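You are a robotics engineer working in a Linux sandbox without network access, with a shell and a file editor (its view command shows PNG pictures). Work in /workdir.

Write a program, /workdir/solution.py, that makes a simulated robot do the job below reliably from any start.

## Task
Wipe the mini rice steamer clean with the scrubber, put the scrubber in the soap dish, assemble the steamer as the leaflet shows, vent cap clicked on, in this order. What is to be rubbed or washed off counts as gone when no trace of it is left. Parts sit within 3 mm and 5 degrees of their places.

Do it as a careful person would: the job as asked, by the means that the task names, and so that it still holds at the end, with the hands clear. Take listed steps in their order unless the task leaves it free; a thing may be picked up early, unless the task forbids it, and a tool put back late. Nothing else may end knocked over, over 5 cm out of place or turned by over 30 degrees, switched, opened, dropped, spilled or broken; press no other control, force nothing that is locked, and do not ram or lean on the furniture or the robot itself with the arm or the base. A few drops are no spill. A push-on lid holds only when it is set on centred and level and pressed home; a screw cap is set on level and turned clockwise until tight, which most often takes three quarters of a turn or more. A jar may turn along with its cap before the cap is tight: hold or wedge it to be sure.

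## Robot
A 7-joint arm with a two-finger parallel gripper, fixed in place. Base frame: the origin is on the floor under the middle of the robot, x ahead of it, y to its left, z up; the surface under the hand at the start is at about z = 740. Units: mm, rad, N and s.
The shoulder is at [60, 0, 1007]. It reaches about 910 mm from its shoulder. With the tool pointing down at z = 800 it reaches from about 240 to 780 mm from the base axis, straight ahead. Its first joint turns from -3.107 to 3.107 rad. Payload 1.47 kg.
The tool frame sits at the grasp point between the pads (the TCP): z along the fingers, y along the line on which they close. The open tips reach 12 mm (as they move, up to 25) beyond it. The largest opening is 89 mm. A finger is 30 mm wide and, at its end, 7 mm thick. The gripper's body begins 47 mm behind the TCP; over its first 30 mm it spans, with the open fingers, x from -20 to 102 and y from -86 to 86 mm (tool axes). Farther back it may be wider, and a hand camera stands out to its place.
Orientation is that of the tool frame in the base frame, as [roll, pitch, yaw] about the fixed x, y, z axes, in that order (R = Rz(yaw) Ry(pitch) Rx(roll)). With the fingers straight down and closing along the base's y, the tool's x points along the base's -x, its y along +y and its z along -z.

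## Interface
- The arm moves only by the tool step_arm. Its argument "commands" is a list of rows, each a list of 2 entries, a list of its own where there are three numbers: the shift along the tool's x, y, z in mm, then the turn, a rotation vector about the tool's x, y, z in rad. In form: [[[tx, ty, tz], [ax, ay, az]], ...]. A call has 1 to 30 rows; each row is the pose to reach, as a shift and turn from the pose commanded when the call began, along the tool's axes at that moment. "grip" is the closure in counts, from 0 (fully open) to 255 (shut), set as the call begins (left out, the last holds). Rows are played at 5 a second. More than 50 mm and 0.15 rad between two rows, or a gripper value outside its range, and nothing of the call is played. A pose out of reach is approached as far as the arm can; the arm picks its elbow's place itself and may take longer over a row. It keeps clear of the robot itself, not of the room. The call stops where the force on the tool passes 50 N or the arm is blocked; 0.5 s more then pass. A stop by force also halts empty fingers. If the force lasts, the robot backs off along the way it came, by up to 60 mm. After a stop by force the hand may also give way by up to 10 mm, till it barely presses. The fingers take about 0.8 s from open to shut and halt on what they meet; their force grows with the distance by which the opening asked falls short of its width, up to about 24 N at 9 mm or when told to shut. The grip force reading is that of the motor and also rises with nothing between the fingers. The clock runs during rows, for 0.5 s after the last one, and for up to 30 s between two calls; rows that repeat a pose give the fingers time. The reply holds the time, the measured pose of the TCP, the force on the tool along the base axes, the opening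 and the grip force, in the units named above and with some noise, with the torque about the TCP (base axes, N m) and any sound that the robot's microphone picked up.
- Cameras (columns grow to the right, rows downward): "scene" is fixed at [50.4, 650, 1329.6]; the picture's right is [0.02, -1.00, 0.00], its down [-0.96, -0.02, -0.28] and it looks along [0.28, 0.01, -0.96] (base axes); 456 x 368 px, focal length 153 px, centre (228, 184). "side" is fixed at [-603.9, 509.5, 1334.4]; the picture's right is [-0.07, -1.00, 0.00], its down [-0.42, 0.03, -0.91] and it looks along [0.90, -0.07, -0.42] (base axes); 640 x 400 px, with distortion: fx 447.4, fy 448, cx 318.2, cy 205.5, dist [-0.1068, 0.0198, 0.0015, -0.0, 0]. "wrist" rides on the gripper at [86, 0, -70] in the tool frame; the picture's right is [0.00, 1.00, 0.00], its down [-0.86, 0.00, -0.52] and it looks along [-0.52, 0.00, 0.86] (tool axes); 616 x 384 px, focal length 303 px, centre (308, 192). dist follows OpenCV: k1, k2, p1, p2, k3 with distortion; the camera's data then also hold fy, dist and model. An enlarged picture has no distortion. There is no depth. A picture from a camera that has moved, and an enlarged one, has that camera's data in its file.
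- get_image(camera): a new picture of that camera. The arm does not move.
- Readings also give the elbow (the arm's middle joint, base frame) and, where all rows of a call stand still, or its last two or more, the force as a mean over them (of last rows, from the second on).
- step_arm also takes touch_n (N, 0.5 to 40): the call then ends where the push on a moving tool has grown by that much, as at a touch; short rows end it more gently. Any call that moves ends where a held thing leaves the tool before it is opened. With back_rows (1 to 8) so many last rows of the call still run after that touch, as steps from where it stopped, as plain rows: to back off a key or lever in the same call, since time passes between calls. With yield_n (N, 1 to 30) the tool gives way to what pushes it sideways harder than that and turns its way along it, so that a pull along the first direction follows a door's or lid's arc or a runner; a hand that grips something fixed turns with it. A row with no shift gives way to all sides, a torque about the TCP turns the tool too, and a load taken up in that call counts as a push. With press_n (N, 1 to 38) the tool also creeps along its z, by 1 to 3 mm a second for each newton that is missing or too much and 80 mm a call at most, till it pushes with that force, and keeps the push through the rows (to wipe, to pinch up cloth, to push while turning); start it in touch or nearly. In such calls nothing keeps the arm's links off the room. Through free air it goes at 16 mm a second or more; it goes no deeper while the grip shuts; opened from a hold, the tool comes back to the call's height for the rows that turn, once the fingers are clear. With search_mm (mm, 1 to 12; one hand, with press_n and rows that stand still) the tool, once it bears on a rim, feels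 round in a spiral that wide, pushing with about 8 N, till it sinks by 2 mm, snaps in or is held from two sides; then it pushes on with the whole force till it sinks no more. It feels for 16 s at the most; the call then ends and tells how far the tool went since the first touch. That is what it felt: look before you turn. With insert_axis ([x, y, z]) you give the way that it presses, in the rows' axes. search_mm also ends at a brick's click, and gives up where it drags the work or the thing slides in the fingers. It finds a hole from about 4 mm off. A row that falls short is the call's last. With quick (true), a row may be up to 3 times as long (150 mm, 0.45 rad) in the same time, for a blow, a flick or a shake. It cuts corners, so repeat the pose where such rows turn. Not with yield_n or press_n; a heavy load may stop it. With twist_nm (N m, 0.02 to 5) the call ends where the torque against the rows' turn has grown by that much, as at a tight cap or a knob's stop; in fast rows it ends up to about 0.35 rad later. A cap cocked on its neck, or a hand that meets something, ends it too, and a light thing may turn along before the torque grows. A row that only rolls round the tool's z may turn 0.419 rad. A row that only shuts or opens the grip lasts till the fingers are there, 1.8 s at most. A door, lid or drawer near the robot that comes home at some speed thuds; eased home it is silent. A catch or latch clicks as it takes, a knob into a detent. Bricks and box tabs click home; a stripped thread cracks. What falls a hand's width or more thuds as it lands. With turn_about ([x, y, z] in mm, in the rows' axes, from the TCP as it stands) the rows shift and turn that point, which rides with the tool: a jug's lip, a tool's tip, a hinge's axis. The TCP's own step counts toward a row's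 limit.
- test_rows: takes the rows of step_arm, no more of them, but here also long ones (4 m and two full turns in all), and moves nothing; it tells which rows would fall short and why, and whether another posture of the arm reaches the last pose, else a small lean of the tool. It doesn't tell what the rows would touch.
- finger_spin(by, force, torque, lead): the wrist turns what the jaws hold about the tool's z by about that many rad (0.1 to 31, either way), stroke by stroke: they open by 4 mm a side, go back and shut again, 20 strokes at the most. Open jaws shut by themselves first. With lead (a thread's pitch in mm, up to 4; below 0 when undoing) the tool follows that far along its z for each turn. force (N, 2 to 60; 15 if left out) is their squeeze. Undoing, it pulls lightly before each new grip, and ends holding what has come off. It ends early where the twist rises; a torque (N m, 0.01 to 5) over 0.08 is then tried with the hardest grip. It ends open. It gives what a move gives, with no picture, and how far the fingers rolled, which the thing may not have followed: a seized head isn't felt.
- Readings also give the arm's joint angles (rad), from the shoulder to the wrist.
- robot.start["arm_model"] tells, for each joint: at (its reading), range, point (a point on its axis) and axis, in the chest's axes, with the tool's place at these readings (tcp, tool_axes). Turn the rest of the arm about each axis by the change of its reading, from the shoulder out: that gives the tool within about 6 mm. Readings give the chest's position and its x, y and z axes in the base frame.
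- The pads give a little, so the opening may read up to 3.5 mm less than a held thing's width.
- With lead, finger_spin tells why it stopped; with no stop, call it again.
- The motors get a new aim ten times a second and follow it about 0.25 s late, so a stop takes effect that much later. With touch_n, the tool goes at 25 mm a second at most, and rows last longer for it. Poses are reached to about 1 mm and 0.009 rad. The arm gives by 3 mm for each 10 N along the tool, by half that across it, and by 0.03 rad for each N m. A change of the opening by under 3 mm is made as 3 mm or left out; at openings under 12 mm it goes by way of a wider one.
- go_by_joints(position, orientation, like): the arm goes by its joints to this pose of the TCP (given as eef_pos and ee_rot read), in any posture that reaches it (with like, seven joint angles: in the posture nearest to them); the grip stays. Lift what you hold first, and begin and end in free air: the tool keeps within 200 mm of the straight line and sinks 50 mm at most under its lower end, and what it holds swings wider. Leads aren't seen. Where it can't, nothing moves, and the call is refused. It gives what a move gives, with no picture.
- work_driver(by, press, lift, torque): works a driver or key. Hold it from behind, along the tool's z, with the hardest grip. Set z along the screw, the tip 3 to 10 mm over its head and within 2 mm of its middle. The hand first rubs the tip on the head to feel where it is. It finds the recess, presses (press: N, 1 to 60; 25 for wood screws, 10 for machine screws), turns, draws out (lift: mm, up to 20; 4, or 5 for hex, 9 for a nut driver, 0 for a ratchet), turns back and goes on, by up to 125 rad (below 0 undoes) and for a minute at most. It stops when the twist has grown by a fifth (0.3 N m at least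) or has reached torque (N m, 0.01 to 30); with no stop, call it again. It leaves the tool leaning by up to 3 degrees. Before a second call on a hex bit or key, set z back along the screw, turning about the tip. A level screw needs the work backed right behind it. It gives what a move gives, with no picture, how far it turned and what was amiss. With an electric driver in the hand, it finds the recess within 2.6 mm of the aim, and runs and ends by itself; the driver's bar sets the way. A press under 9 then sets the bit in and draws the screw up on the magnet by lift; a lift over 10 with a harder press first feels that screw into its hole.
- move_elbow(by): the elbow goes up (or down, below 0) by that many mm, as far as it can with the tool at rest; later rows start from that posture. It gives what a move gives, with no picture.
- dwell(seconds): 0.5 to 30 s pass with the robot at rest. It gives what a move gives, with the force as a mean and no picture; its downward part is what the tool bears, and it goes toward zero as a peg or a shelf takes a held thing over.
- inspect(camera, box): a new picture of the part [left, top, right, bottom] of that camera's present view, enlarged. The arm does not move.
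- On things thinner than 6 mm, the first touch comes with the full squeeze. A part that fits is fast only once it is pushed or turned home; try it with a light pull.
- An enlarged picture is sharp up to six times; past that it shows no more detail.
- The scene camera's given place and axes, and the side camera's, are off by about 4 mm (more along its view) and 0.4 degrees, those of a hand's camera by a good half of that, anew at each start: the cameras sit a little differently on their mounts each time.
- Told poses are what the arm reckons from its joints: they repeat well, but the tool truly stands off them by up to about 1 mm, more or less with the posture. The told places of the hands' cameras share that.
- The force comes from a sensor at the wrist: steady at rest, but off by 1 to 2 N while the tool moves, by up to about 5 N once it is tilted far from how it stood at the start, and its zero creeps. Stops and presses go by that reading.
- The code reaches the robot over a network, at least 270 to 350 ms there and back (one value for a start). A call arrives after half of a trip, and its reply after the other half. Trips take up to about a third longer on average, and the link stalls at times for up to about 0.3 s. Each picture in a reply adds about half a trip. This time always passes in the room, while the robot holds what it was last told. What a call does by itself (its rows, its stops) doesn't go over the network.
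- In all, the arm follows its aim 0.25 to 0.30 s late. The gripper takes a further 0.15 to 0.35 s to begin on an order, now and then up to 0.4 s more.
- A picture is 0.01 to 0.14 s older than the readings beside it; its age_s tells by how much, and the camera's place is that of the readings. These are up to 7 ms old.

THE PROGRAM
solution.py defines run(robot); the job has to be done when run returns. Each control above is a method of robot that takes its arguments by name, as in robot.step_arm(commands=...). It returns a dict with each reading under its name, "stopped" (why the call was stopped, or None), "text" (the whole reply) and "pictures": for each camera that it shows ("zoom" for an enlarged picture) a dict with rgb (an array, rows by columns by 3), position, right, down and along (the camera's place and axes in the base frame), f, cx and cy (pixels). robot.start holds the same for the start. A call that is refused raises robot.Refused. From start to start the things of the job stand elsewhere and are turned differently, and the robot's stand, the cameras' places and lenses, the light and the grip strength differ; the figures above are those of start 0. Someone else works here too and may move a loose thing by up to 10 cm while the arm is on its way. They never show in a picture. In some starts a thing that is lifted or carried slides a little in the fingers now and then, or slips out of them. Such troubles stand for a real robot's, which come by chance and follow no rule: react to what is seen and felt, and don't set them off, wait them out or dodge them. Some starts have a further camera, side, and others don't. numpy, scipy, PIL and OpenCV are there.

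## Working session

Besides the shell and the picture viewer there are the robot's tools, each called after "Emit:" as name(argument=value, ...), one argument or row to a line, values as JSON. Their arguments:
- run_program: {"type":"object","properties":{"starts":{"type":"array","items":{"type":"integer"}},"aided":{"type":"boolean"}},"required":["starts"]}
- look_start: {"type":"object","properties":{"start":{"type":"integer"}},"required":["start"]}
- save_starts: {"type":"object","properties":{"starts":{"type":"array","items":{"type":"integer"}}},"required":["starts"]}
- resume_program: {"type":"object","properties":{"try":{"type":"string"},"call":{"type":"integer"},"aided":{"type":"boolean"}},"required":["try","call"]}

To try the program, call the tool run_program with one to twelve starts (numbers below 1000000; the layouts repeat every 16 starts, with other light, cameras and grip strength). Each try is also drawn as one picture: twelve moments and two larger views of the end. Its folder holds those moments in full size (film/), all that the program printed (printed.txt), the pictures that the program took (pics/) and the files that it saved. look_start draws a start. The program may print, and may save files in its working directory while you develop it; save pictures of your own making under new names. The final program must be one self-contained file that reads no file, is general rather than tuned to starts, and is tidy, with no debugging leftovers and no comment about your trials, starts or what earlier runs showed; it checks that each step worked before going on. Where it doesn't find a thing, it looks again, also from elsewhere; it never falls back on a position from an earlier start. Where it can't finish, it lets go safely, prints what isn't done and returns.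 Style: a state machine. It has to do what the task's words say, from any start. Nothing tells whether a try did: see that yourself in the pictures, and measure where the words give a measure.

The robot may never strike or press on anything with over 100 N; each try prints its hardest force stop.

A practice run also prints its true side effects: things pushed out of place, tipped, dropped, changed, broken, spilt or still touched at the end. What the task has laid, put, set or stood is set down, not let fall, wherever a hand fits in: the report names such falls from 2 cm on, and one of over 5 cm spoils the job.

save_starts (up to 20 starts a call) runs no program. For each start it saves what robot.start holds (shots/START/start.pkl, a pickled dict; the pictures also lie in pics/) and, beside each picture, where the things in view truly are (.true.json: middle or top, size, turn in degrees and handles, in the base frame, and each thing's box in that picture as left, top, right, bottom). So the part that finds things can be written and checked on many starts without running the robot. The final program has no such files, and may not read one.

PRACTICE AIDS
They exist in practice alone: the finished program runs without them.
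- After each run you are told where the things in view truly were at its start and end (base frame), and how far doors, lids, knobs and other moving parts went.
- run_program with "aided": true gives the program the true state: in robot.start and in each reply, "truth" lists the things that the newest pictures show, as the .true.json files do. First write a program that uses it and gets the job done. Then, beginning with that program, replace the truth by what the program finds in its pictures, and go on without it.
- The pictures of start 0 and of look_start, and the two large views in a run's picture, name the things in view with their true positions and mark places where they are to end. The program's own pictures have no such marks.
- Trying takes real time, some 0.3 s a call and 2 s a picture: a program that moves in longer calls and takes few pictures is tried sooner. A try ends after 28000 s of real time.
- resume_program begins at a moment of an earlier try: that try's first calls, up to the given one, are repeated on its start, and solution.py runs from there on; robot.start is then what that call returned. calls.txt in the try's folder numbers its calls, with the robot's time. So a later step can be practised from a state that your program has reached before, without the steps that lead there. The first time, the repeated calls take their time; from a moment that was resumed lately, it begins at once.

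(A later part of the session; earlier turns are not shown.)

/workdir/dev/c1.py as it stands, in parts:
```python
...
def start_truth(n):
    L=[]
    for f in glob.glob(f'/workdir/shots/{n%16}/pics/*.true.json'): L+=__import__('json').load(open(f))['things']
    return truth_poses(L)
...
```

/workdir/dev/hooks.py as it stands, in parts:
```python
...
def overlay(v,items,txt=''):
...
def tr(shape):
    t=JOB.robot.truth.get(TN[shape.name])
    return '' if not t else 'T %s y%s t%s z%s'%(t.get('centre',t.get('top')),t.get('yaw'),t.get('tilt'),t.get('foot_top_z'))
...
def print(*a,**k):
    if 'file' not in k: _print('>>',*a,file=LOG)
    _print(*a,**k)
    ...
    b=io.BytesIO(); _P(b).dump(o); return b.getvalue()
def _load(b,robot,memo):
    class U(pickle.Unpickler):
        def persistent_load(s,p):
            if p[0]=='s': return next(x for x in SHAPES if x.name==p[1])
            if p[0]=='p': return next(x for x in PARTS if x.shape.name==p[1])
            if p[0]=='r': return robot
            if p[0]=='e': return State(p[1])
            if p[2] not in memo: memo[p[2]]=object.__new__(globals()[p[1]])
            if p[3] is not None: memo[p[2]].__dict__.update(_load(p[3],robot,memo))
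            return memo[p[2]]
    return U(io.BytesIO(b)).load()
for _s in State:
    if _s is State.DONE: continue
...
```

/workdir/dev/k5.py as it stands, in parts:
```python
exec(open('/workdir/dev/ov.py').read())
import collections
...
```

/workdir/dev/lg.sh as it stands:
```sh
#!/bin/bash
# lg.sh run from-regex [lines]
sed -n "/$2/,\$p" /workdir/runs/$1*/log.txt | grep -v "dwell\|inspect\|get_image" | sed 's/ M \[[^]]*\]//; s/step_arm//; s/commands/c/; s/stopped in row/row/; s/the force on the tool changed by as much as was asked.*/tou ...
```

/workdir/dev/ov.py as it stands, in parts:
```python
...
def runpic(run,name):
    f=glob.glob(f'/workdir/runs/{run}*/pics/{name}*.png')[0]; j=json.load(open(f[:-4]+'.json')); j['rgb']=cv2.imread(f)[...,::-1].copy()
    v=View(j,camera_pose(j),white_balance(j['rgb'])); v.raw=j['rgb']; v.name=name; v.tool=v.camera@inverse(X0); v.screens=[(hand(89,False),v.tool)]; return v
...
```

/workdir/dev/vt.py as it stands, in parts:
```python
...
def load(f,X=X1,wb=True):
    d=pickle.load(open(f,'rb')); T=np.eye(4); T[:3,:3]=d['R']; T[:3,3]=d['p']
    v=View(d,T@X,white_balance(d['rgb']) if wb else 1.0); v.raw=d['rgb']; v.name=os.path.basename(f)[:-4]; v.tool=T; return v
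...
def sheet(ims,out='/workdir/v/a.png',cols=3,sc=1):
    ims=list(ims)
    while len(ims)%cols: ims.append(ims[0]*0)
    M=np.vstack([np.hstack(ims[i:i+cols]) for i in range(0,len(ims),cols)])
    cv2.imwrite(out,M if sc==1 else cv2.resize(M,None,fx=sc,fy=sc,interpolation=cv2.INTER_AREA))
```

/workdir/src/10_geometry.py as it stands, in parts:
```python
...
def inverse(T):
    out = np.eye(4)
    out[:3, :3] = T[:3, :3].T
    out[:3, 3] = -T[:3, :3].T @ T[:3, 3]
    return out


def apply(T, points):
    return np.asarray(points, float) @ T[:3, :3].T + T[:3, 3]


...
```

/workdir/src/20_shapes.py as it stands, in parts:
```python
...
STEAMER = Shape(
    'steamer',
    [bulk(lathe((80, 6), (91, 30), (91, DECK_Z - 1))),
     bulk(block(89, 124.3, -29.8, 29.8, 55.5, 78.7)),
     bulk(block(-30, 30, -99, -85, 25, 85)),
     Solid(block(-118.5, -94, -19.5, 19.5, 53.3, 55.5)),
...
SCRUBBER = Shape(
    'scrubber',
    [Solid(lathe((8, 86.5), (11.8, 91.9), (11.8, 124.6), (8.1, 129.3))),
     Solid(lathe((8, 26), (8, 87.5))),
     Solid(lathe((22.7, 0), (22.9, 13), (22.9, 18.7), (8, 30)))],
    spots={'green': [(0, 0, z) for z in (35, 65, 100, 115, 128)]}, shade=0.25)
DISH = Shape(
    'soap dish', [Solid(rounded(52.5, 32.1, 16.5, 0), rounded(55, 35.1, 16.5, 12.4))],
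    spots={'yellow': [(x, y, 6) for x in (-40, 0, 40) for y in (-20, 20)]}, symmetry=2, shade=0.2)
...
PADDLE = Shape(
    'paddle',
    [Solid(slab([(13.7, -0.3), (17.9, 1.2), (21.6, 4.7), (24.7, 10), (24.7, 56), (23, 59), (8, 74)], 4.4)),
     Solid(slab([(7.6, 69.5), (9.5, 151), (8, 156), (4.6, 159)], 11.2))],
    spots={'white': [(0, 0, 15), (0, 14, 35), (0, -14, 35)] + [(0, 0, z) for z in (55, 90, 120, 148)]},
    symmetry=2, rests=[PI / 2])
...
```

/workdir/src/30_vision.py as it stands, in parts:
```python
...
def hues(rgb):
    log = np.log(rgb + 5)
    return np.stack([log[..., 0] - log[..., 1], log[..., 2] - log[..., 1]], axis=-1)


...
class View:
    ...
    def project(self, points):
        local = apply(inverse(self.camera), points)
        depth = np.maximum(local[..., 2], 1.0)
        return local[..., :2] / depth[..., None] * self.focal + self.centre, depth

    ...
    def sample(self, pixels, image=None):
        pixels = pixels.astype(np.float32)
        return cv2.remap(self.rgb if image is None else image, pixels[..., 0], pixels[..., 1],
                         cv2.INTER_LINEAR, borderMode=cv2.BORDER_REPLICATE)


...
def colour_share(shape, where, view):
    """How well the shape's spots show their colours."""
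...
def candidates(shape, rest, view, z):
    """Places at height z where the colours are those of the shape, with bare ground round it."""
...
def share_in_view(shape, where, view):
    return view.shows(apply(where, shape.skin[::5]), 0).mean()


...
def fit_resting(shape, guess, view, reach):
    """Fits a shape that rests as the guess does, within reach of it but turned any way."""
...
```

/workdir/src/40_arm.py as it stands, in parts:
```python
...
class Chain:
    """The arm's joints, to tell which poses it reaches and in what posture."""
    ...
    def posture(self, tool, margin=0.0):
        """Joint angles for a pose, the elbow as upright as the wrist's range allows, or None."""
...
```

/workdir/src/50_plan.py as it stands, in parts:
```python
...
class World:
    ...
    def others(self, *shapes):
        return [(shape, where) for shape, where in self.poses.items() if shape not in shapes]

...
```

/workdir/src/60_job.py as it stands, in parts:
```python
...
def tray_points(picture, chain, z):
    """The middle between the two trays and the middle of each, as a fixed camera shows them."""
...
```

View /workdir/v/a.png

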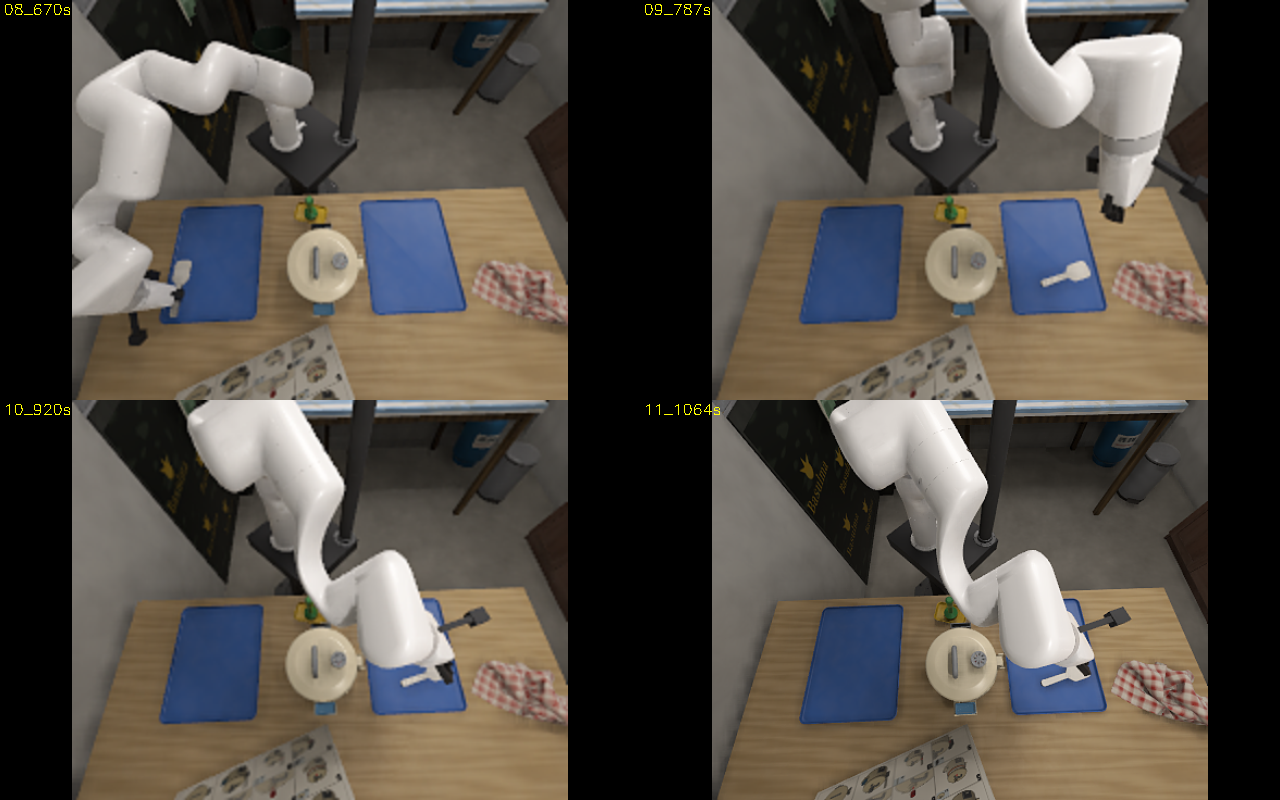

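```bash
cd /workdir && cat > dev/job.py <<'E'
exec(open('/workdir/dev/ov.py').read())
import io
_src=open('/workdir/dev/hooks.py').read(); exec(_src[_src.index('def _load'):_src.index('for _s in State')])
def loadjob(run,call):
    f=glob.glob(f'/workdir/runs/{run}*/st/{call}.pkl')[0]; return _load(open(f,'rb').read(),None,{})
E
cat > /tmp/a.py <<'E'
exec(open('/workdir/dev/job.py').read())
for call in (409,429):
    J,name=loadjob('016_start10',call); ch=J.arm.chain; q=J.arm.joints
    print(q, ch.posture(J.arm.tool))
    turns = Rotation.from_rotvec(ch.axes * (q - ch.at)[:, None]).as_matrix()
    T, points, axes = np.eye(4), np.zeros((7, 3)), np.zeros((7, 3))
    for i in range(7):
        points[i], axes[i] = apply(T, ch.points[i]), T[:3, :3] @ ch.axes[i]
        T[:3, 3] += T[:3, :3] @ (ch.points[i] - turns[i] @ ch.points[i])
        T[:3, :3] = T[:3, :3] @ turns[i]
    print(points,axes)
    F=np.eye(4); F[:3,2]=axes[4]; F[:3,1]=axes[5]; F[:3,0]=np.cross(axes[5],axes[4]); F[:3,3]=points[5]
    for s,w in J.world.poses.items():
        P=apply(inverse(F)@w,s.skin); d=np.hypot(np.hypot(P[:,0],P[:,1]),np.maximum(P[:,2],0)); i=d.argmin()
        if d[i]<160: print(s.name,d[i],P[i])
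E
python /tmp/a.py
```

```text
[ 0.91  0.99  0.52  1.35  0.38  0.78 -1.71] [ 1.26  0.92  0.    1.31  0.89  0.95 -1.94]
[[  60.2    -0.2  1007.1 ]
 [  60.2    -0.2  1007.1 ]
 [ 210.46  193.53 1167.61]
 [ 205.24  229.21 1129.42]
 [ 251.05  544.44  981.74]
 [ 251.05  544.44  981.74]
 [ 241.83  638.63  902.83]] [[ 0.    0.    1.  ]
 [-0.79  0.61  0.  ]
 [ 0.51  0.66  0.55]
 [-0.85  0.32  0.41]
 [ 0.02  0.81 -0.59]
 [-0.6   0.48  0.64]
 [-0.55  0.34 -0.76]]
steamer 105.52375152612427 [ 36.5  -83.22  53.65]
pot 122.03930121129612 [  39.35 -111.09   31.68]
basket 119.62660871857128 [  37.87 -109.62   29.33]
sealing ring 115.11273412492076 [  35.44 -103.82   34.88]
lid 97.6742234328333 [ 30.78 -89.54  24.  ]
valve 97.61962396700208 [  9.38 -97.17  -9.62]
vent cap 85.03006368981978 [  9.45 -84.5   -9.49]
[ 0.93  0.99  0.49  1.35  0.41  0.79 -1.72] [ 1.25  0.93  0.    1.31  0.89  0.95 -1.93]
[[  60.2    -0.2  1007.1 ]
 [  60.2    -0.2  1007.1 ]
 [ 207.73  195.61 1167.61]
 [ 203.1   230.82 1128.91]
 [ 251.54  544.61  979.  ]
 [ 251.54  544.61  979.  ]
 [ 242.52  637.78  898.88]] [[ 0.    0.    1.  ]
 [-0.8   0.6   0.  ]
 [ 0.5   0.67  0.55]
 [-0.86  0.32  0.4 ]
 [ 0.03  0.8  -0.6 ]
 [-0.58  0.5   0.64]
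 [-0.56  0.33 -0.76]]
steamer 102.76483577376572 [ 34.26 -81.17  52.9 ]
pot 119.50136549989183 [  36.53 -109.39   31.31]
basket 117.10781688362215 [  35.07 -107.92   28.94]
sealing ring 112.52778432914175 [  32.77 -102.     34.42]
lid 95.15288638416955 [ 26.64 -87.78  25.29]
valve 95.71189431414547 [  6.7  -95.48 -10.09]
vent cap 83.11084784304649 [  7.   -82.82 -10.13]
```

```bash
cd /workdir && python dev/dg.py 015 016; grep -n "== place paddle call" runs/01[56]*/log.txt
```

```text
015_start1 
  gbj survey  call 0 @18
  gbj pick pot call 94 @98
  pick basket call 125 @133: Trouble('the basket is no longer where it was')
  gbj-refused search basket call 136 @139
  base steamer #047 0.00 [0. 0. 0.] place lid call 212
  base steamer #050 0.00 [0. 0. 0.] place lid call 212
  SLIP pick paddle call 342 @354 [533.5, -337.7, 800.4]
  pick paddle call 342 @354: Trouble('the arm did not get through')
  SLIP pick paddle call 383 @399 [341.4, 308.7, 968.9]
  pick paddle call 383 @399: Trouble('the arm did not get through')
  gbj search paddle call 401 @404
  gbj-refused search paddle call 401 @410
015_start3 
  gbj survey  call 0 @13
  base steamer #046 0.00 [0. 0. 0.] place lid call 198
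  base steamer #049 0.00 [0. 0. 0.] place lid call 198
  pick drip cup call 275 @282: Trouble('the drip cup is no longer where it was')
016_start10 scr:-0.7/1.0/0° pot:8.7/0.7/0° bas:0.5/0.6/0° rin:4.8/1.1/0° lid:0.2/0.6/0° val:0.4/0.7/0° cap:1.3/0.6/1° cup:-1.8/0.9/0° hol:-0.0/0.8/0°
  gbj survey  call 0 @14
  base steamer #047 0.00 [0. 0. 0.] place lid call 198
  base steamer #050 0.00 [0. 0. 0.] place lid call 198
  place drip cup call 289 @299: Trouble('it does not go into its place')
  place drip cup call 301 @310: Trouble('it does not go into its place')
  place drip cup call 312 @323: Trouble('it does not go into its place')
  gbj pick paddle holder call 340 @346
  gbj pick paddle call 372 @377
  pick paddle call 397 @409: Trouble('the paddle is in the way of the fingers')
  pick paddle call 419 @429: Trouble('the paddle is in the way of the fingers')
  pick paddle call 439 @449: Trouble('the paddle is in the way of the fingers')
  pick paddle call 459 @469: Trouble('the paddle is in the way of the fingers')
  pick paddle call 479 @489: Trouble('the paddle is in the way of the fingers')
  pick paddle call 499 @511: Trouble('the paddle is in the way of the fingers')
  pick paddle call 521 @533: Trouble('the paddle is in the way of the fingers')
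  pick paddle call 543 @553: Trouble('the paddle is in the way of the fingers')
  pick paddle call 563 @573: Trouble('the paddle is in the way of the fingers')
  pick paddle call 583 @593: Trouble('the paddle is in the way of the fingers')
016_start2 scr:-2.5/1.4/0° pot:9.8/0.2/0° bas:0.5/0.9/0° rin:5.8/1.0/0° lid:0.6/0.9/0° val:0.4/0.8/0° cap:1.1/0.3/0° cup:-0.6/2.6/4° hol:-0.0/0.3/0° pad:2.0/0.7/2°
  gbj survey  call 0 @3
  gbj survey  call 0 @18
  held scrubber #010 0.86 [-3.3  0.2  6.4] [ 0.  -0.1 -0. ]
  SLIP pick lid call 180 @193 [546.5, 330.6, 843.8]
  pick lid call 180 @193: Trouble('the arm did not get through')
  base steamer #049 0.00 [0. 0. 0.] place lid call 211
  base steamer #053 0.00 [0. 0. 0.] place lid call 211
  held valve #059 1.00 [-0.9  0.1  4.2] [ 0. -0. -0.]
  held paddle #094 0.83 [-0.   0.2 -3. ] [ 0.  -0.7  0. ]
  gbj place paddle call 376 @379
  held paddle #099 0.90 [-5.5  0.5  1.1] [-0.1  0.   0. ]
016_start4 scr:-0.1/0.9/0° pot:9.5/0.9/0° bas:0.3/0.7/0° rin:6.0/0.8/0° lid:0.0/0.7/0° val:0.8/0.7/0° cap:1.4/0.6/0° cup:-1.4/1.7/1° hol:-0.4/0.4/0° pad:1.9/1.7/1°
  gbj survey  call 0 @13
  base steamer #045 0.00 [0. 0. 0.] place lid call 209
  base steamer #048 0.00 [0. 0. 0.] place lid call 209
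  gbj pick valve call 223 @226
  place drip cup call 304 @314: Trouble('it does not go into its place')
  check paddle call 411 @413: Trouble('it does not sit right')
  check paddle call 440 @442: Trouble('it does not sit right')
  check paddle call 470 @472: Trouble('it does not sit right')
  check paddle call 500 @502: Trouble('it does not sit right')
016_start5 scr:-2.9/1.6/0° pot:7.3/1.2/0° bas:0.5/0.8/0° rin:3.2/1.1/0° lid:0.7/0.9/1° val:0.6/0.1/0° cap:1.3/0.6/0° cup:-0.9/0.9/1° hol:0.9/0.7/0° pad:1.6/1.1/2°
  gbj survey  call 0 @4
  gbj-refused survey  call 0 @34
  held scrubber #007 0.80 [-4.5  0.3  8.2] [-0.  -0.1 -0. ]
  held scrubber #008 0.99 [-2.   0.1  6.5] [-0.2 -2.   0. ]
  base dish #014 0.61 [-1.  -2.8 -0.2] place scrubber call 93
  base dish #017 0.60 [-0.   0.1 -0.3] place scrubber call 93
  SLIP pick pot call 107 @121 [237.7, 167.9, 883.7]
  pick pot call 107 @121: Trouble('the arm did not get through')
  held pot #026 0.99 [ 0.5 -4.7  5.7] [4.1 0.2 0.1]
  held ring #042 0.84 [ 1.9 -0.   7.7] [-4.3  0.1 -0. ]
  held ring #043 0.87 [ 2.7  0.3 -0.5] [-1.6 -2.9  0. ]
  base steamer #051 0.00 [0. 0. 0.] place lid call 227
  base steamer #054 0.00 [0. 0. 0.] place lid call 227
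  place drip cup call 316 @326: Trouble('it does not go into its place')
  place drip cup call 327 @336: Trouble('it does not go into its place')
  place drip cup call 337 @350: Trouble('it does not go into its place')
  held holder #097 0.73 [-1.8  0.3  5.1] [-0.1  0.   0.1]
  held holder #098 0.82 [-0.1  1.   4.4] [-0.2  1.8  0. ]
  SLIP pick paddle call 418 @434 [356.6, -446.5, 891.1]
  pick paddle call 418 @434: Trouble('the arm did not get through')
  gbj search paddle call 436 @440
  gbj pick paddle call 442 @445
  held paddle #115 0.89 [-8.5 -0.3 -2.8] [ 0. -0.  0.]
016_start6 scr:-0.7/1.1/0° pot:9.1/0.4/0° bas:0.3/0.9/0° rin:4.9/1.2/0° lid:0.6/0.9/1° val:0.3/0.8/0° cap:1.2/0.2/0° cup:-0.9/1.0/1° hol:0.1/0.4/0° pad:1.8/1.2/1°
  gbj survey  call 0 @18
  gbj-refused survey  call 0 @33
  gbj place scrubber call 96 @98
  gbj pick pot call 113 @117
  base steamer #045 0.00 [0. 0. 0.] place lid call 212
  base steamer #048 0.00 [0. 0. 0.] place lid call 212
  gbj search paddle call 341 @351
  gbj-refused search paddle call 341 @357
  search paddle call 341 @373: Trouble('not to be seen')
  gbj search paddle call 375 @381
  gbj search paddle call 375 @385
  gbj-refused search paddle call 375 @391
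  search paddle call 375 @406: Trouble('not to be seen')
  gbj search paddle call 408 @414
  gbj search paddle call 408 @418
  gbj-refused search paddle call 408 @424
  search paddle call 408 @438: Trouble('not to be seen')
  gbj search paddle call 440 @446
  gbj search paddle call 440 @450
  gbj-refused search paddle call 440 @456
  search paddle call 440 @470: Trouble('not to be seen')
  gbj-refused search paddle call 472 @487
  search paddle call 472 @501: Trouble('not to be seen')
  gbj-refused search paddle call 503 @517
  search paddle call 503 @531: Trouble('not to be seen')
  gbj search paddle call 533 @539
  held paddle #093 0.93 [-0.1 -0.   2.9] [-0.1 -0.   0. ]
  place paddle call 575 @590: Trouble('it does not go into its place')
016_start7 scr:-3.8/2.7/0° pot:4.6/2.4/0° bas:1.2/1.6/0°
  gbj survey  call 0 @16
  base dish #013 0.52 [ 0.3  3.5 -0.1] place scrubber call 74
  base dish #017 0.56 [-0.2  0.3 -0.1] place scrubber call 74
  place scrubber call 74 @84: Trouble('it does not go into its place')
  base dish #018 0.53 [-0.1 -0.1 -0.1] place scrubber call 85
  base dish #022 0.56 [ 0.1  0.2 -0.1] place scrubber call 85
  gbj pick pot call 98 @102
  held pot #028 1.00 [ 3.6 -9.9  6.1] [8.1 0.1 0. ]
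  base pot #035 1.00 [ 0.3 -2.8  0.1] place basket call 140
  pick sealing ring call 154 @162: Trouble('the sealing ring is no longer where it was')
  pick sealing ring call 169 @179: Trouble('the sealing ring is not between the fingers')
  pick sealing ring call 185 @195: Trouble('the sealing ring is not between the fingers')
  SLIP pick sealing ring call 201 @212 [488.7, -320.7, 799.7]
  pick sealing ring call 201 @212: Trouble('the arm did not get through')
  pick sealing ring call 218 @228: Trouble('the sealing ring is not between the fingers')
  SLIP pick sealing ring call 234 @244 [477.5, -312.6, 782.8]
  pick sealing ring call 234 @244: Trouble('the sealing ring is not between the fingers')
  SLIP pick sealing ring call 250 @263 [481.7, -316.3, 813.3]
  pick sealing ring call 250 @263: Trouble('the arm did not get through')
  pick sealing ring call 269 @279: Trouble('the sealing ring is not between the fingers')
  SLIP pick sealing ring call 285 @295 [567.0, -182.7, 782.3]
  pick sealing ring call 285 @295: Trouble('the sealing ring is not between the fingers')
  pick sealing ring call 301 @311: Trouble('the sealing ring is not between the fingers')
runs/015_start1/log.txt:642:== place paddle call 452
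runs/015_start3/log.txt:550:== place paddle call 386
runs/016_start2/log.txt:544:== place paddle call 376
runs/016_start4/log.txt:561:== place paddle call 397
runs/016_start4/log.txt:612:== place paddle call 430
runs/016_start4/log.txt:659:== place paddle call 460
runs/016_start4/log.txt:702:== place paddle call 486
runs/016_start4/log.txt:751:== place paddle call 518
runs/016_start5/log.txt:661:== place paddle call 455
runs/016_start6/log.txt:768:== place paddle call 575
runs/016_start6/log.txt:794:== place paddle call 591
```

```bash
cd /workdir && dev/lg.sh 016_start4 '== place paddle call' 75 230
```

```text
== place paddle call 397
 398 740s move_elbow {by: 150} [570.5, 112.7, 996.5] F [-0.6, 1.2, -0.6] gap 17.7 out of reach, approached as far as the arm can: row 1
 399 747s {c: 30} [488.6, 333.6, 1038.6] F [0.0, 0.1, 0.0] gap 17.7 
 400 754s {c: 30} [315.5, 502.0, 1078.1] F [0.2, 0.1, -0.1] gap 17.7 
 401 755s {c: 1} [308.1, 506.6, 1079.2] F [0.3, -0.1, -0.3] gap 17.7 
 402 757s {c: 4} [324.8, 543.0, 986.8] F [0.0, 0.0, -0.6] gap 17.7 
FIT 095_measure_base_holder 0.99 n322 [343.3 524.4 823.7] y-46.1 t0.0 d [ 0. -0.2 0.2] [0. 0. 0.2] T [343.0, 525.0, 823.0] y-46.0 t0 z[796.0, 851.0]
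FIT 096_measure_held_paddle 0.87 n54 [340.1 527.2 955.8] y-46.4 t0.0 d [-0.4 -0.2 0.4] [-0. -0. 0.] T [340.0, 527.0, 955.0] y-47.0 t0 z[875.0, 1035.0]
 406 760s {c: 2} [324.7, 543.8, 969.1] F [0.0, 0.2, 0.0] gap 17.7 
FIT 097_measure_held_paddle 0.81 n54 [340.3 528.3 937.7] y-45.8 t0.0 d [ 0.2 -0. -0.4] [-0. -0. 0.] T [340.0, 528.0, 937.0] y-46.0 t0 z[857.0, 1017.0]
FIT 098_measure_held_paddle 0.91 n57 [339.6 528.9 935.6] y-45.9 t2.4 d [ 2.1 -0.1 0.8] [ 0.1 -2.3 -0. ] T [340.0, 528.0, 937.0] y-46.0 t0 z[857.0, 1017.0]
FIT 099_measure_base_holder 0.94 n197 [343.4 524.6 823.8] y-46.1 t0.0 d [0.1 0.2 0.2] [0. 0. 0.] T [343.0, 525.0, 823.0] y-46.0 t0 z[796.0, 851.0]
 410 768s {c: 22, touch_n: 4} [325.2, 543.3, 911.5] F [0.1, 0.1, 0.8] gap 17.7 q [ 1.08 0.81 0.4 1.11 -0.75 1.67 -0.83] STOP row 21: touch
## paddle short by 1.6
 411 770s {c: 4, grip: 170} [325.2, 543.3, 911.5] F [0.1, 0.1, 0.2] gap 29.1 
== check paddle call 411
 412 772s {c: 2} [325.5, 543.1, 966.0] F [-0.1, 0.3, 0.0] gap 29.1 
FIT 100_check_paddle 0.97 n65 [338.5 530.1 880.2] y-45.9 t2.5 d [-1.9 2.3 1.1] [-1.8 -1.8 0.2] T [338.0, 530.0, 880.0] y-46.0 t3 z[800.0, 960.0]
## paddle away 3.2 [-3.7 0.3 4.2] [-0. -2.5 0.2] 0.97
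!! Trouble(it does not sit right)
>> check (paddle): it does not sit right
== recover paddle call 414
 415 775s {c: 4, grip: 170} [325.5, 543.0, 966.3] F [0.0, 0.2, 0.0] gap 29.1 
 416 777s {c: 3} [325.1, 542.5, 1025.1] F [0.1, 0.1, -0.1] gap 29.1 
== choose paddle call 416
== pick paddle call 416
 417 779s {c: 4, grip: 147} [325.1, 542.4, 1023.8] F [0.1, 0.1, 0.1] gap 37.2 
 418 780s move_elbow {by: 150} [325.1, 542.4, 1023.8] F [0.1, 0.1, 0.1] gap 37.2 out of reach, approached as far as the arm can: row 1
 419 782s {c: 5} [336.8, 532.6, 1023.8] F [0.1, 0.1, 0.0] gap 37.2 
FIT 101_pick_paddle 0.98 n66 [337.8 530.8 881.4] y-46.1 t2.5 d [-0.7 0.8 1.2] [ 0. 0. -0.2] T [338.0, 530.0, 880.0] y-46.0 t3 z[800.0, 960.0]
 422 785s {c: 1} [335.2, 533.2, 998.8] F [0.0, 0.2, -0.1] gap 37.2 
FIT 102_pick_paddle 0.89 n66 [337.4 531.2 881.9] y-46.3 t2.5 d [-0.5 0.3 0.5] [ 0. -0. -0.2] T [338.0, 530.0, 880.0] y-46.0 t3 z[800.0, 960.0]
FIT 103_pick_paddle 0.94 n132 [337.5 531.1 881.9] y-46.1 t2.5 d [ 0.1 -0. -0. ] [-0. 0. 0.2] T [338.0, 530.0, 880.0] y-46.0 t3 z[800.0, 960.0]
 425 788s {c: 1} [335.2, 533.2, 1000.1] F [0.1, 0.3, 0.0] gap 37.2 
 427 795s {c: 19, touch_n: 5} [336.2, 533.0, 925.1] F [-0.2, 0.3, 0.2] gap 37.2 
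 428 797s {c: 4, grip: 255} [336.2, 533.1, 925.3] F [0.2, 0.2, 0.0] gap 18.0 
 429 798s {c: 4} [335.9, 532.9, 955.1] F [0.1, 0.3, -0.5] gap 18.0 
 430 801s {c: 7} [335.7, 532.4, 1092.5] F [0.4, 0.4, -0.4] gap 18.0 
== place paddle call 430
 431 802s {c: 4} [340.6, 528.3, 1000.7] F [0.3, 0.4, 0.2] gap 18.0 
FIT 104_measure_base_holder 1.00 n280 [343.3 524.8 823.7] y-46.0 t0.0 d [-0. 0.1 -0.1] [0. 0. 0.] T [343.0, 525.0, 823.0] y-46.0 t0 z[796.0, 851.0]
FIT 105_measure_held_paddle 0.95 n61 [341.9 526.4 954.5] y-46.1 t0.2 d [-1.3 0.1 1.9] [ 0.2 -0.1 0. ] T [341.0, 527.0, 955.0] y-46.0 t0 z[875.0, 1035.0]
 435 806s {c: 2} [339.5, 529.6, 981.8] F [0.3, 0.2, -0.3] gap 18.0 
FIT 106_measure_held_paddle 0.98 n60 [340. 528.1 937.1] y-46.1 t0.2 d [ 0.2 0.1 -0.3] [ 0.1 -0.1 -0. ] T [340.0, 528.0, 937.0] y-46.0 t0 z[857.0, 1017.0]
FIT 107_measure_base_holder 0.97 n178 [343.3 524.6 823.7] y-46.0 t0.0 d [-0. -0.2 0. ] [ 0. 0. -0.] T [343.0, 525.0, 823.0] y-46.0 t0 z[796.0, 851.0]
 439 814s {c: 22, touch_n: 4} [339.6, 529.5, 925.0] F [0.2, 0.3, 0.3] gap 18.0 q [ 0.74 0.57 0.53 1.45 -0.41 1.27 -1. ] STOP row 22: touch
## paddle short by 1.0
 440 816s {c: 4, grip: 170} [339.6, 529.6, 925.0] F [0.2, 0.3, 0.0] gap 30.0 
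== check paddle call 440
 441 817s {c: 2} [338.8, 529.4, 979.5] F [0.1, 0.1, -0.3] gap 30.0 
FIT 108_check_paddle 0.97 n66 [342.4 526. 881.7] y-46.3 t2.1 d [ 2. -1.7 2.7] [ 1.5 1.5 -0.2] T [343.0, 525.0, 880.0] y-46.0 t3 z[800.0, 960.0]
## paddle away 3.8 [-4.6 0.2 5.7] [-0.1 2.1 -0.2] 0.97
!! Trouble(it does not sit right)
>> check (paddle): it does not sit right
== recover paddle call 443
 444 821s {c: 4, grip: 169} [339.3, 529.3, 979.7] F [0.3, 0.3, -0.2] gap 30.0 
 445 822s {c: 3} [340.1, 529.5, 1023.0] F [0.1, 0.1, -0.3] gap 30.0 
== choose paddle call 445
== pick paddle call 445
 446 825s {c: 4, grip: 147} [339.9, 529.2, 1023.0] F [0.1, 0.2, -0.2] gap 38.1 
 447 826s {c: 1} [340.7, 527.1, 1025.3] F [0.1, 0.3, -0.1] gap 38.1 
FIT 109_pick_paddle 0.96 n67 [341.5 526.5 883.3] y-46.3 t2.1 d [-0.9 0.5 1.6] [ 0. 0. -0.] T [343.0, 525.0, 880.0] y-46.0 t3 z[800.0, 960.0]
 450 829s {c: 1} [340.1, 527.4, 1001.6] F [0.0, 0.4, 0.4] gap 38.1 
FIT 110_pick_paddle 0.97 n66 [341.8 526.3 882.6] y-46.6 t2.1 d [ 0.4 -0.2 -0.7] [ 0. 0. -0.3] T [343.0, 525.0, 880.0] y-46.0 t3 z[800.0, 960.0]
FIT 111_pick_paddle 0.96 n134 [341.7 526.3 882.8] y-46.6 t2.1 d [-0.1 0. 0.2] [0. 0. 0.1] T [343.0, 525.0, 880.0] y-46.0 t3 z[800.0, 960.0]
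 453 832s {c: 1} [341.6, 527.5, 999.7] F [0.1, 0.3, 0.0] gap 38.1 
 455 834s {c: 1} [340.0, 526.9, 1001.1] F [0.2, 0.3, 0.0] gap 38.1 
 457 840s {c: 19, touch_n: 5} [341.4, 527.2, 925.7] F [0.1, 0.2, 0.0] gap 38.1 
 458 842s {c: 4, grip: 255} [341.4, 527.2, 925.8] F [0.2, 0.2, 0.1] gap 18.3 
 459 844s {c: 4} [340.8, 526.9, 955.9] F [0.3, 0.3, -0.6] gap 18.3 
 460 847s {c: 7} [341.0, 527.1, 1091.7] F [0.3, 0.1, 0.0] gap 18.3 
== place paddle call 460
 461 848s {c: 4} [339.4, 529.9, 999.4] F [0.1, 0.3, 0.3] gap 18.3 
FIT 112_measure_base_holder 0.99 n282 [343.5 525. 823.7] y-46.1 t0.0 d [ 0.2 0.4 -0.1] [ 0. 0. -0.] T [343.0, 525.0, 823.0] y-46.0 t0 z[796.0, 851.0]
FIT 113_measure_held_paddle 0.92 n59 [341.5 527.9 954.9] y-46.0 t0.5 d [-0.3 0.2 1.6] [ 0. 0.1 -0. ] T [342.0, 527.0, 954.0] y-45.0 t1 z[874.0, 1034.0]
```

```bash
cd /workdir && ls runs/016_start6/pics | sed -n 1,200p | grep wrist.png | tr '\n' ' '; dev/lg.sh 016_start6 '== search paddle call 341' 45 150; grep -n "get_image" runs/016_start6/calls.txt | head -40
```

```text
000_wrist.png 006_wrist.png 012_wrist.png 016_wrist.png 021_wrist.png 026_wrist.png 030_wrist.png 034_wrist.png 038_wrist.png 042_wrist.png 047_wrist.png 052_wrist.png 057_wrist.png 061_wrist.png 065_wrist.png 162_wrist.png 165_wrist.png 197_wrist.png 200_wrist.png 216_wrist.png 226_wrist.png 229_wrist.png 230_wrist.png 254_wrist.png 257_wrist.png 390_wrist.png 394_wrist.png 398_wrist.png 401_wrist.png 405_wrist.png 409_wrist.png 414_wrist.png 417_wrist.png 421_wrist.png 426_wrist.png 430_wrist.png 435_wrist.png == search paddle call 341
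 342 632s {c: 4, grip: 0} [465.8, 79.3, 907.3] F [1.0, 0.1, -1.3] gap 89.0 
 343 633s {c: 4} [466.4, 79.0, 982.9] F [0.9, -0.1, -0.6] gap 89.0 
 344 639s {c: 23} [375.6, 48.0, 1053.1] F [0.6, -0.1, -1.0] gap 89.0 
 347 644s {c: 8} [407.8, -178.3, 1054.9] F [0.8, -0.1, -1.5] gap 89.0 
 350 652s {c: 15} [357.0, 277.8, 1055.2] F [0.9, -0.1, -1.0] gap 89.0 
 351 653s go_by_joints {} [354.9, 278.2, 1054.4] F [0.7, 0.4, -1.4] gap 89.0 q [ 0.75 -0.65 0. 2.57 0. 0.68 -0. ] 
 354 659s {c: 10} [245.7, 28.3, 1054.1] F [0.9, 0.1, -1.4] gap 89.0 
 357 665s {c: 10} [282.8, -191.3, 1055.4] F [1.2, -0.2, -1.1] gap 89.0 
 REFUSED go_by_joints {} it found no way there; nothing moved [283.8807353839773, -191.0753850746825, 1054.7025574084023] [-0.7090394826737138, -1.143
 360 670s move_elbow {by: 150} [283.0, -191.5, 1055.4] F [1.1, -0.2, -1.4] gap 89.0 out of reach, approached as far as the arm can: row 1
 361 674s {c: 19} [231.2, 253.6, 1053.2] F [1.0, 0.0, -1.3] gap 89.0 
 364 681s {c: 12} [503.8, 67.2, 1056.3] F [0.9, 0.0, -1.5] gap 89.0 
 365 682s {c: 1} [503.7, 68.8, 1054.1] F [1.0, 0.2, -1.5] gap 89.0 
 368 688s {c: 8} [533.8, -162.7, 1055.1] F [0.8, -0.4, -1.3] gap 89.0 
 371 695s {c: 15} [482.4, 301.7, 1053.2] F [0.8, -0.2, -1.1] gap 89.0 
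 372 696s {c: 1} [481.0, 301.3, 1054.7] F [1.0, -0.1, -1.3] gap 89.0 
!! Trouble(not to be seen)
>> search (paddle): not to be seen
== recover paddle call 374
 375 701s {c: 4, grip: 0} [481.0, 301.3, 1054.8] F [1.0, -0.2, -1.6] gap 89.0 
== choose paddle call 375
== search paddle call 375
 376 703s {c: 4, grip: 0} [481.0, 301.3, 1054.8] F [1.1, 0.0, -1.5] gap 89.0 
 377 706s {c: 9} [376.3, 48.3, 1054.2] F [1.0, -0.1, -1.3] gap 89.0 
 380 711s {c: 8} [407.6, -178.1, 1055.8] F [0.8, 0.3, -1.5] gap 89.0 
 381 713s go_by_joints {} [408.3, -177.9, 1054.6] F [0.7, -0.4, -1.8] gap 89.0 q [-0.47 -0.71 -0. 2.6 -0.01 0.7 0.01] 
 384 720s {c: 15} [352.1, 277.3, 1056.4] F [0.9, 0.2, -1.5] gap 89.0 
 385 721s go_by_joints {} [354.8, 277.3, 1055.1] F [0.9, 0.0, -1.6] gap 89.0 q [ 0.74 -0.65 0.01 2.57 0.01 0.68 -0.01] 
 388 728s {c: 10} [246.9, 28.8, 1053.5] F [1.0, 0.0, -1.2] gap 89.0 
 391 733s {c: 10} [282.4, -191.9, 1055.3] F [0.8, 0.1, -1.2] gap 89.0 
 REFUSED go_by_joints {} it found no way there; nothing moved [283.8807353839773, -191.0753850746825, 1054.7025574084023] [-0.7090394826737138, -1.143
 394 738s move_elbow {by: 150} [282.6, -191.2, 1055.2] F [0.8, 0.0, -1.6] gap 89.0 out of reach, approached as far as the arm can: row 1
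 395 742s {c: 19} [234.4, 253.6, 1053.4] F [0.5, 0.3, -1.7] gap 89.0 
 396 744s {c: 1} [231.9, 252.6, 1054.2] F [0.8, 0.3, -1.7] gap 89.0 
 399 750s {c: 12} [503.9, 68.5, 1055.6] F [0.8, 0.2, -1.4] gap 89.0 
 402 755s {c: 8} [534.9, -163.1, 1055.4] F [0.8, 0.3, -1.5] gap 89.0 
 405 762s {c: 15} [481.6, 301.6, 1053.4] F [1.1, 0.4, -1.6] gap 89.0 
!! Trouble(not to be seen)
>> search (paddle): not to be seen
== recover paddle call 407
 408 768s {c: 4, grip: 0} [481.7, 301.6, 1053.4] F [1.1, 0.3, -1.5] gap 89.0 
== choose paddle call 408
== search paddle call 408
 409 770s {c: 4, grip: 0} [481.7, 301.5, 1053.4] F [1.2, 0.4, -1.6] gap 89.0 
5:5 13.9 s get_image
9:9 22.9 s get_image
12:12 27.4 s get_image
16:16 38.7 s get_image
20:20 48.6 s get_image
23:23 52.7 s get_image
26:26 63.6 s get_image
29:29 74.4 s get_image
32:32 82.8 s get_image
35:35 89.3 s get_image
39:39 98.4 s get_image
43:43 106.0 s get_image
46:46 111.6 s get_image
49:49 119.0 s get_image
132:132 286.3 s get_image
135:135 290.5 s get_image
164:164 339.7 s get_image
167:167 342.9 s get_image
182:182 365.8 s get_image
191:191 380.7 s get_image
194:194 384.2 s get_image
195:195 384.9 s get_image
217:217 421.8 s get_image
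220:220 425.0 s get_image
346:346 640.4 s get_image
349:349 645.9 s get_image
353:353 654.6 s get_image
356:356 661.0 s get_image
359:359 666.8 s get_image
363:363 675.9 s get_image
367:367 683.7 s get_image
370:370 689.4 s get_image
374:374 697.6 s get_image
379:379 707.3 s get_image
383:383 714.3 s get_image
387:387 722.9 s get_image
390:390 729.2 s get_image
393:393 735.0 s get_image
398:398 745.2 s get_image
401:401 751.3 s get_image
```

```bash
cd /workdir && cat > /tmp/a.py <<'E'
exec(open('/workdir/dev/job.py').read())
J,_=loadjob('016_start6',341)
ims=[]
for n in ('394','398','405','421'):
    v=runpic('016_start6',n+'_wrist'); v.camera=v.tool@J.camera.mount; v.screens+=J.world.others()
    c=candidates(PADDLE,PADDLE.rests[0],v,742); it=[]
    for g in c:
        f=fit_resting(PADDLE,g,v,10); print(n,apply(g,PADDLE.middle),apply(f.pose,PADDLE.middle),'%.2f n%d c%.2f v%.2f'%(f.share,f.count,colour_share(PADDLE,f.pose,v),share_in_view(PADDLE,f.pose,v))); it.append((PADDLE,f.pose))
    p=v.project(np.array([[507,-459,748.]]))[0]; 
    if (p>0).all() and (p<[616,384]).all(): print(n,p,v.sample(p[None]),hues(v.sample(p[None])))
    ims.append(overlay(v,it))
sheet(ims,cols=2)
E
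rm -f v/a.png; python /tmp/a.py
```

```text
394 [ 501.44 -465.22  747.6 ] [ 507.28 -464.09  746.8 ] 0.64 n85 c1.00 v0.96
394 [685.44  -1.22 747.6 ] [692.25  -2.86 748.52] 0.44 n91 c0.64 v1.00
394 [705.44 -81.22 747.6 ] [715.92 -78.82 746.67] 0.48 n85 c0.71 v0.95
394 [[459.55  58.55]] [[[160.67 158.93 148.11]]] [[[ 0.01 -0.07]]]
398 [714.04 169.58 747.6 ] [723.68 165.95 748.26] 0.40 n95 c1.00 v1.00
398 [130.04 565.58 747.6 ] [120.17 578.81 748.34] 0.12 n72 c1.00 v0.83
398 [130.04 429.58 747.6 ] [119.87 424.97 747.79] 0.15 n54 c0.95 v0.94
405 [700.21 -77.93 747.6 ] [703.96 -74.13 747.79] 0.48 n60 c0.81 v0.73
405 [476.21  50.07 747.6 ] [485.74  58.24 747.6 ] 0.00 n0 c0.00 v0.04
405 [528.21 130.07 747.6 ] [528.21 130.07 747.6 ] 0.00 n0 c0.00 v0.02
421 [765.32 167.38 747.6 ] [753.23 179.26 747.79] 0.34 n95 c0.86 v1.00
421 [837.32 131.38 747.6 ] [837.02 121.69 745.72] 0.44 n80 c1.00 v0.89
421 [133.32 495.38 747.6 ] [122.3  509.3  747.92] 0.19 n42 c0.83 v0.78
```

View /workdir/v/a.png

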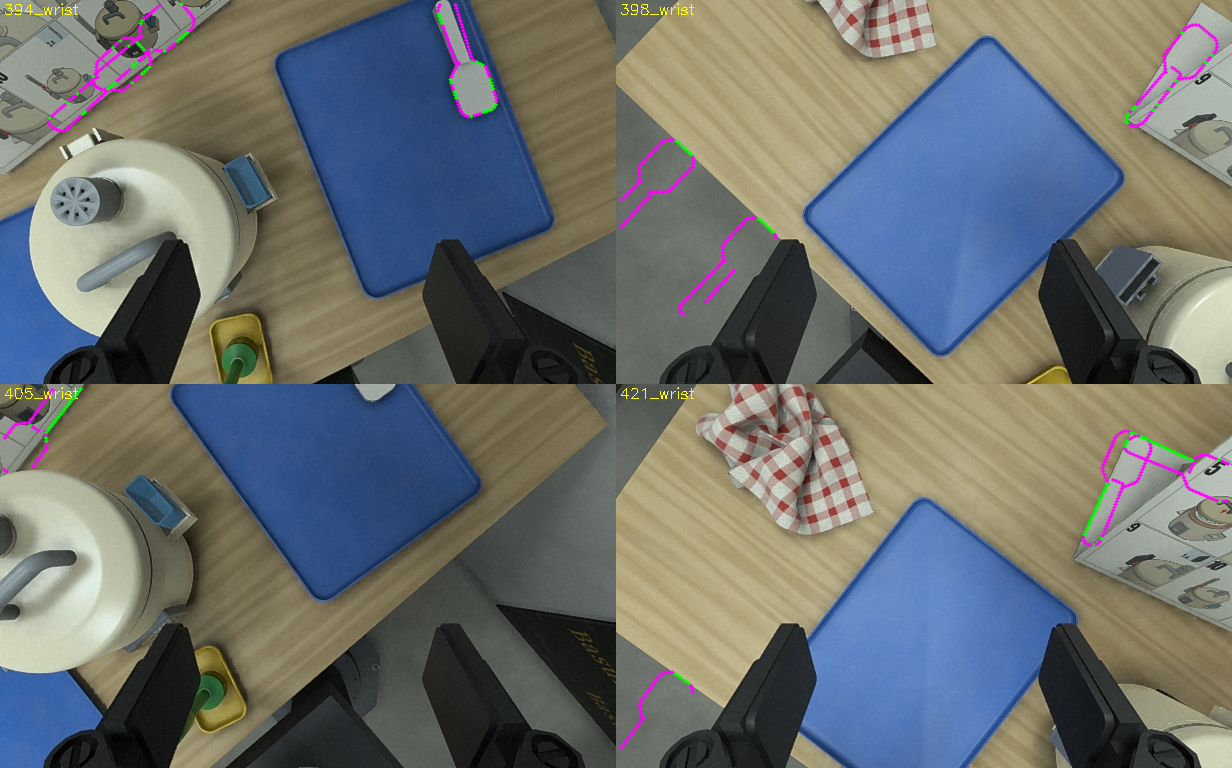

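```bash
cd /workdir && cat > /tmp/a.py <<'E'
exec(open('/workdir/dev/c1.py').read())
ims=[]
for n in range(16):
    s=pickle.load(open(f'/workdir/shots/{n}/start.pkl','rb')); ch=Chain(s); L=tray_points(s['pictures']['scene'],ch,740); tr=start_truth(n)
    P=np.array([w[:3,3] for k,w in tr.items() if k not in (STEAMER,DISH,SCRUBBER)])
    d=np.linalg.norm(P[:,None,:2]-np.array(L)[None,1:,:2],axis=2)
    st=tr[STEAMER][:3,3]
    print(n,'steamer',st[:2].round(),'L',[l[:2].round() for l in L],'far',d.min(1).max().round(),[np.linalg.norm((l-st)[:2]).round() for l in L])
    if n in(6,7,9,12): ims.append(s['pictures']['scene']['rgb'][...,::-1])
cv2.imwrite('v/a.png',np.hstack([cv2.resize(i,(456,368)) for i in ims]))
E
rm -f v/a.png; python /tmp/a.py
```

```text
0 steamer [393. 486.] L [array([349., 454.]), array([142., 673.]), array([555., 236.])] far 225.0 [np.float64(54.0), np.float64(312.0), np.float64(298.0)]
1 steamer [468.  68.] L [array([383.,  92.]), array([ 403., -207.]), array([363., 391.])] far 206.0 [np.float64(89.0), np.float64(283.0), np.float64(340.0)]
2 steamer [521.  15.] L [array([425.,  44.]), array([ 442., -254.]), array([409., 343.])] far 172.0 [np.float64(100.0), np.float64(280.0), np.float64(346.0)]
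3 steamer [421. 439.] L [array([401., 409.]), array([193., 619.]), array([609., 199.])] far 211.0 [np.float64(36.0), np.float64(290.0), np.float64(305.0)]
4 steamer [416. 447.] L [array([402., 420.]), array([192., 618.]), array([611., 221.])] far 189.0 [np.float64(31.0), np.float64(281.0), np.float64(299.0)]
5 steamer [450. -82.] L [array([369.,  85.]), array([ 386., -136.]), array([352., 305.])] far 366.0 [np.float64(185.0), np.float64(83.0), np.float64(399.0)]
6 steamer [470. -32.] L [array([409.,  55.]), array([ 439., -193.]), array([379., 302.])] far 259.0 [np.float64(106.0), np.float64(164.0), np.float64(346.0)]
7 steamer [512.  17.] L [array([439.,  39.]), array([ 429., -251.]), array([450., 330.])] far 151.0 [np.float64(76.0), np.float64(281.0), np.float64(319.0)]
8 steamer [350. 439.] L [array([352., 425.]), array([563., 223.]), array([141., 626.])] far 194.0 [np.float64(14.0), np.float64(304.0), np.float64(280.0)]
9 steamer [408. 432.] L [array([386., 417.]), array([176., 625.]), array([596., 209.])] far 163.0 [np.float64(27.0), np.float64(302.0), np.float64(292.0)]
10 steamer [338. 451.] L [array([343., 418.]), array([550., 212.]), array([136., 624.])] far 194.0 [np.float64(33.0), np.float64(319.0), np.float64(266.0)]
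11 steamer [338. 452.] L [array([282., 407.]), array([ 60., 618.]), array([504., 195.])] far 208.0 [np.float64(72.0), np.float64(324.0), np.float64(306.0)]
12 steamer [428. 451.] L [array([360., 390.]), array([139., 598.]), array([581., 181.])] far 249.0 [np.float64(92.0), np.float64(324.0), np.float64(311.0)]
13 steamer [460. 341.] L [array([390., 315.]), array([177., 521.]), array([603., 109.])] far 175.0 [np.float64(74.0), np.float64(335.0), np.float64(273.0)]
14 steamer [385. 475.] L [array([383., 450.]), array([586., 233.]), array([179., 667.])] far 256.0 [np.float64(25.0), np.float64(315.0), np.float64(281.0)]
15 steamer [458. 351.] L [array([427., 311.]), array([204., 512.]), array([650., 110.])] far 156.0 [np.float64(50.0), np.float64(301.0), np.float64(308.0)]
```

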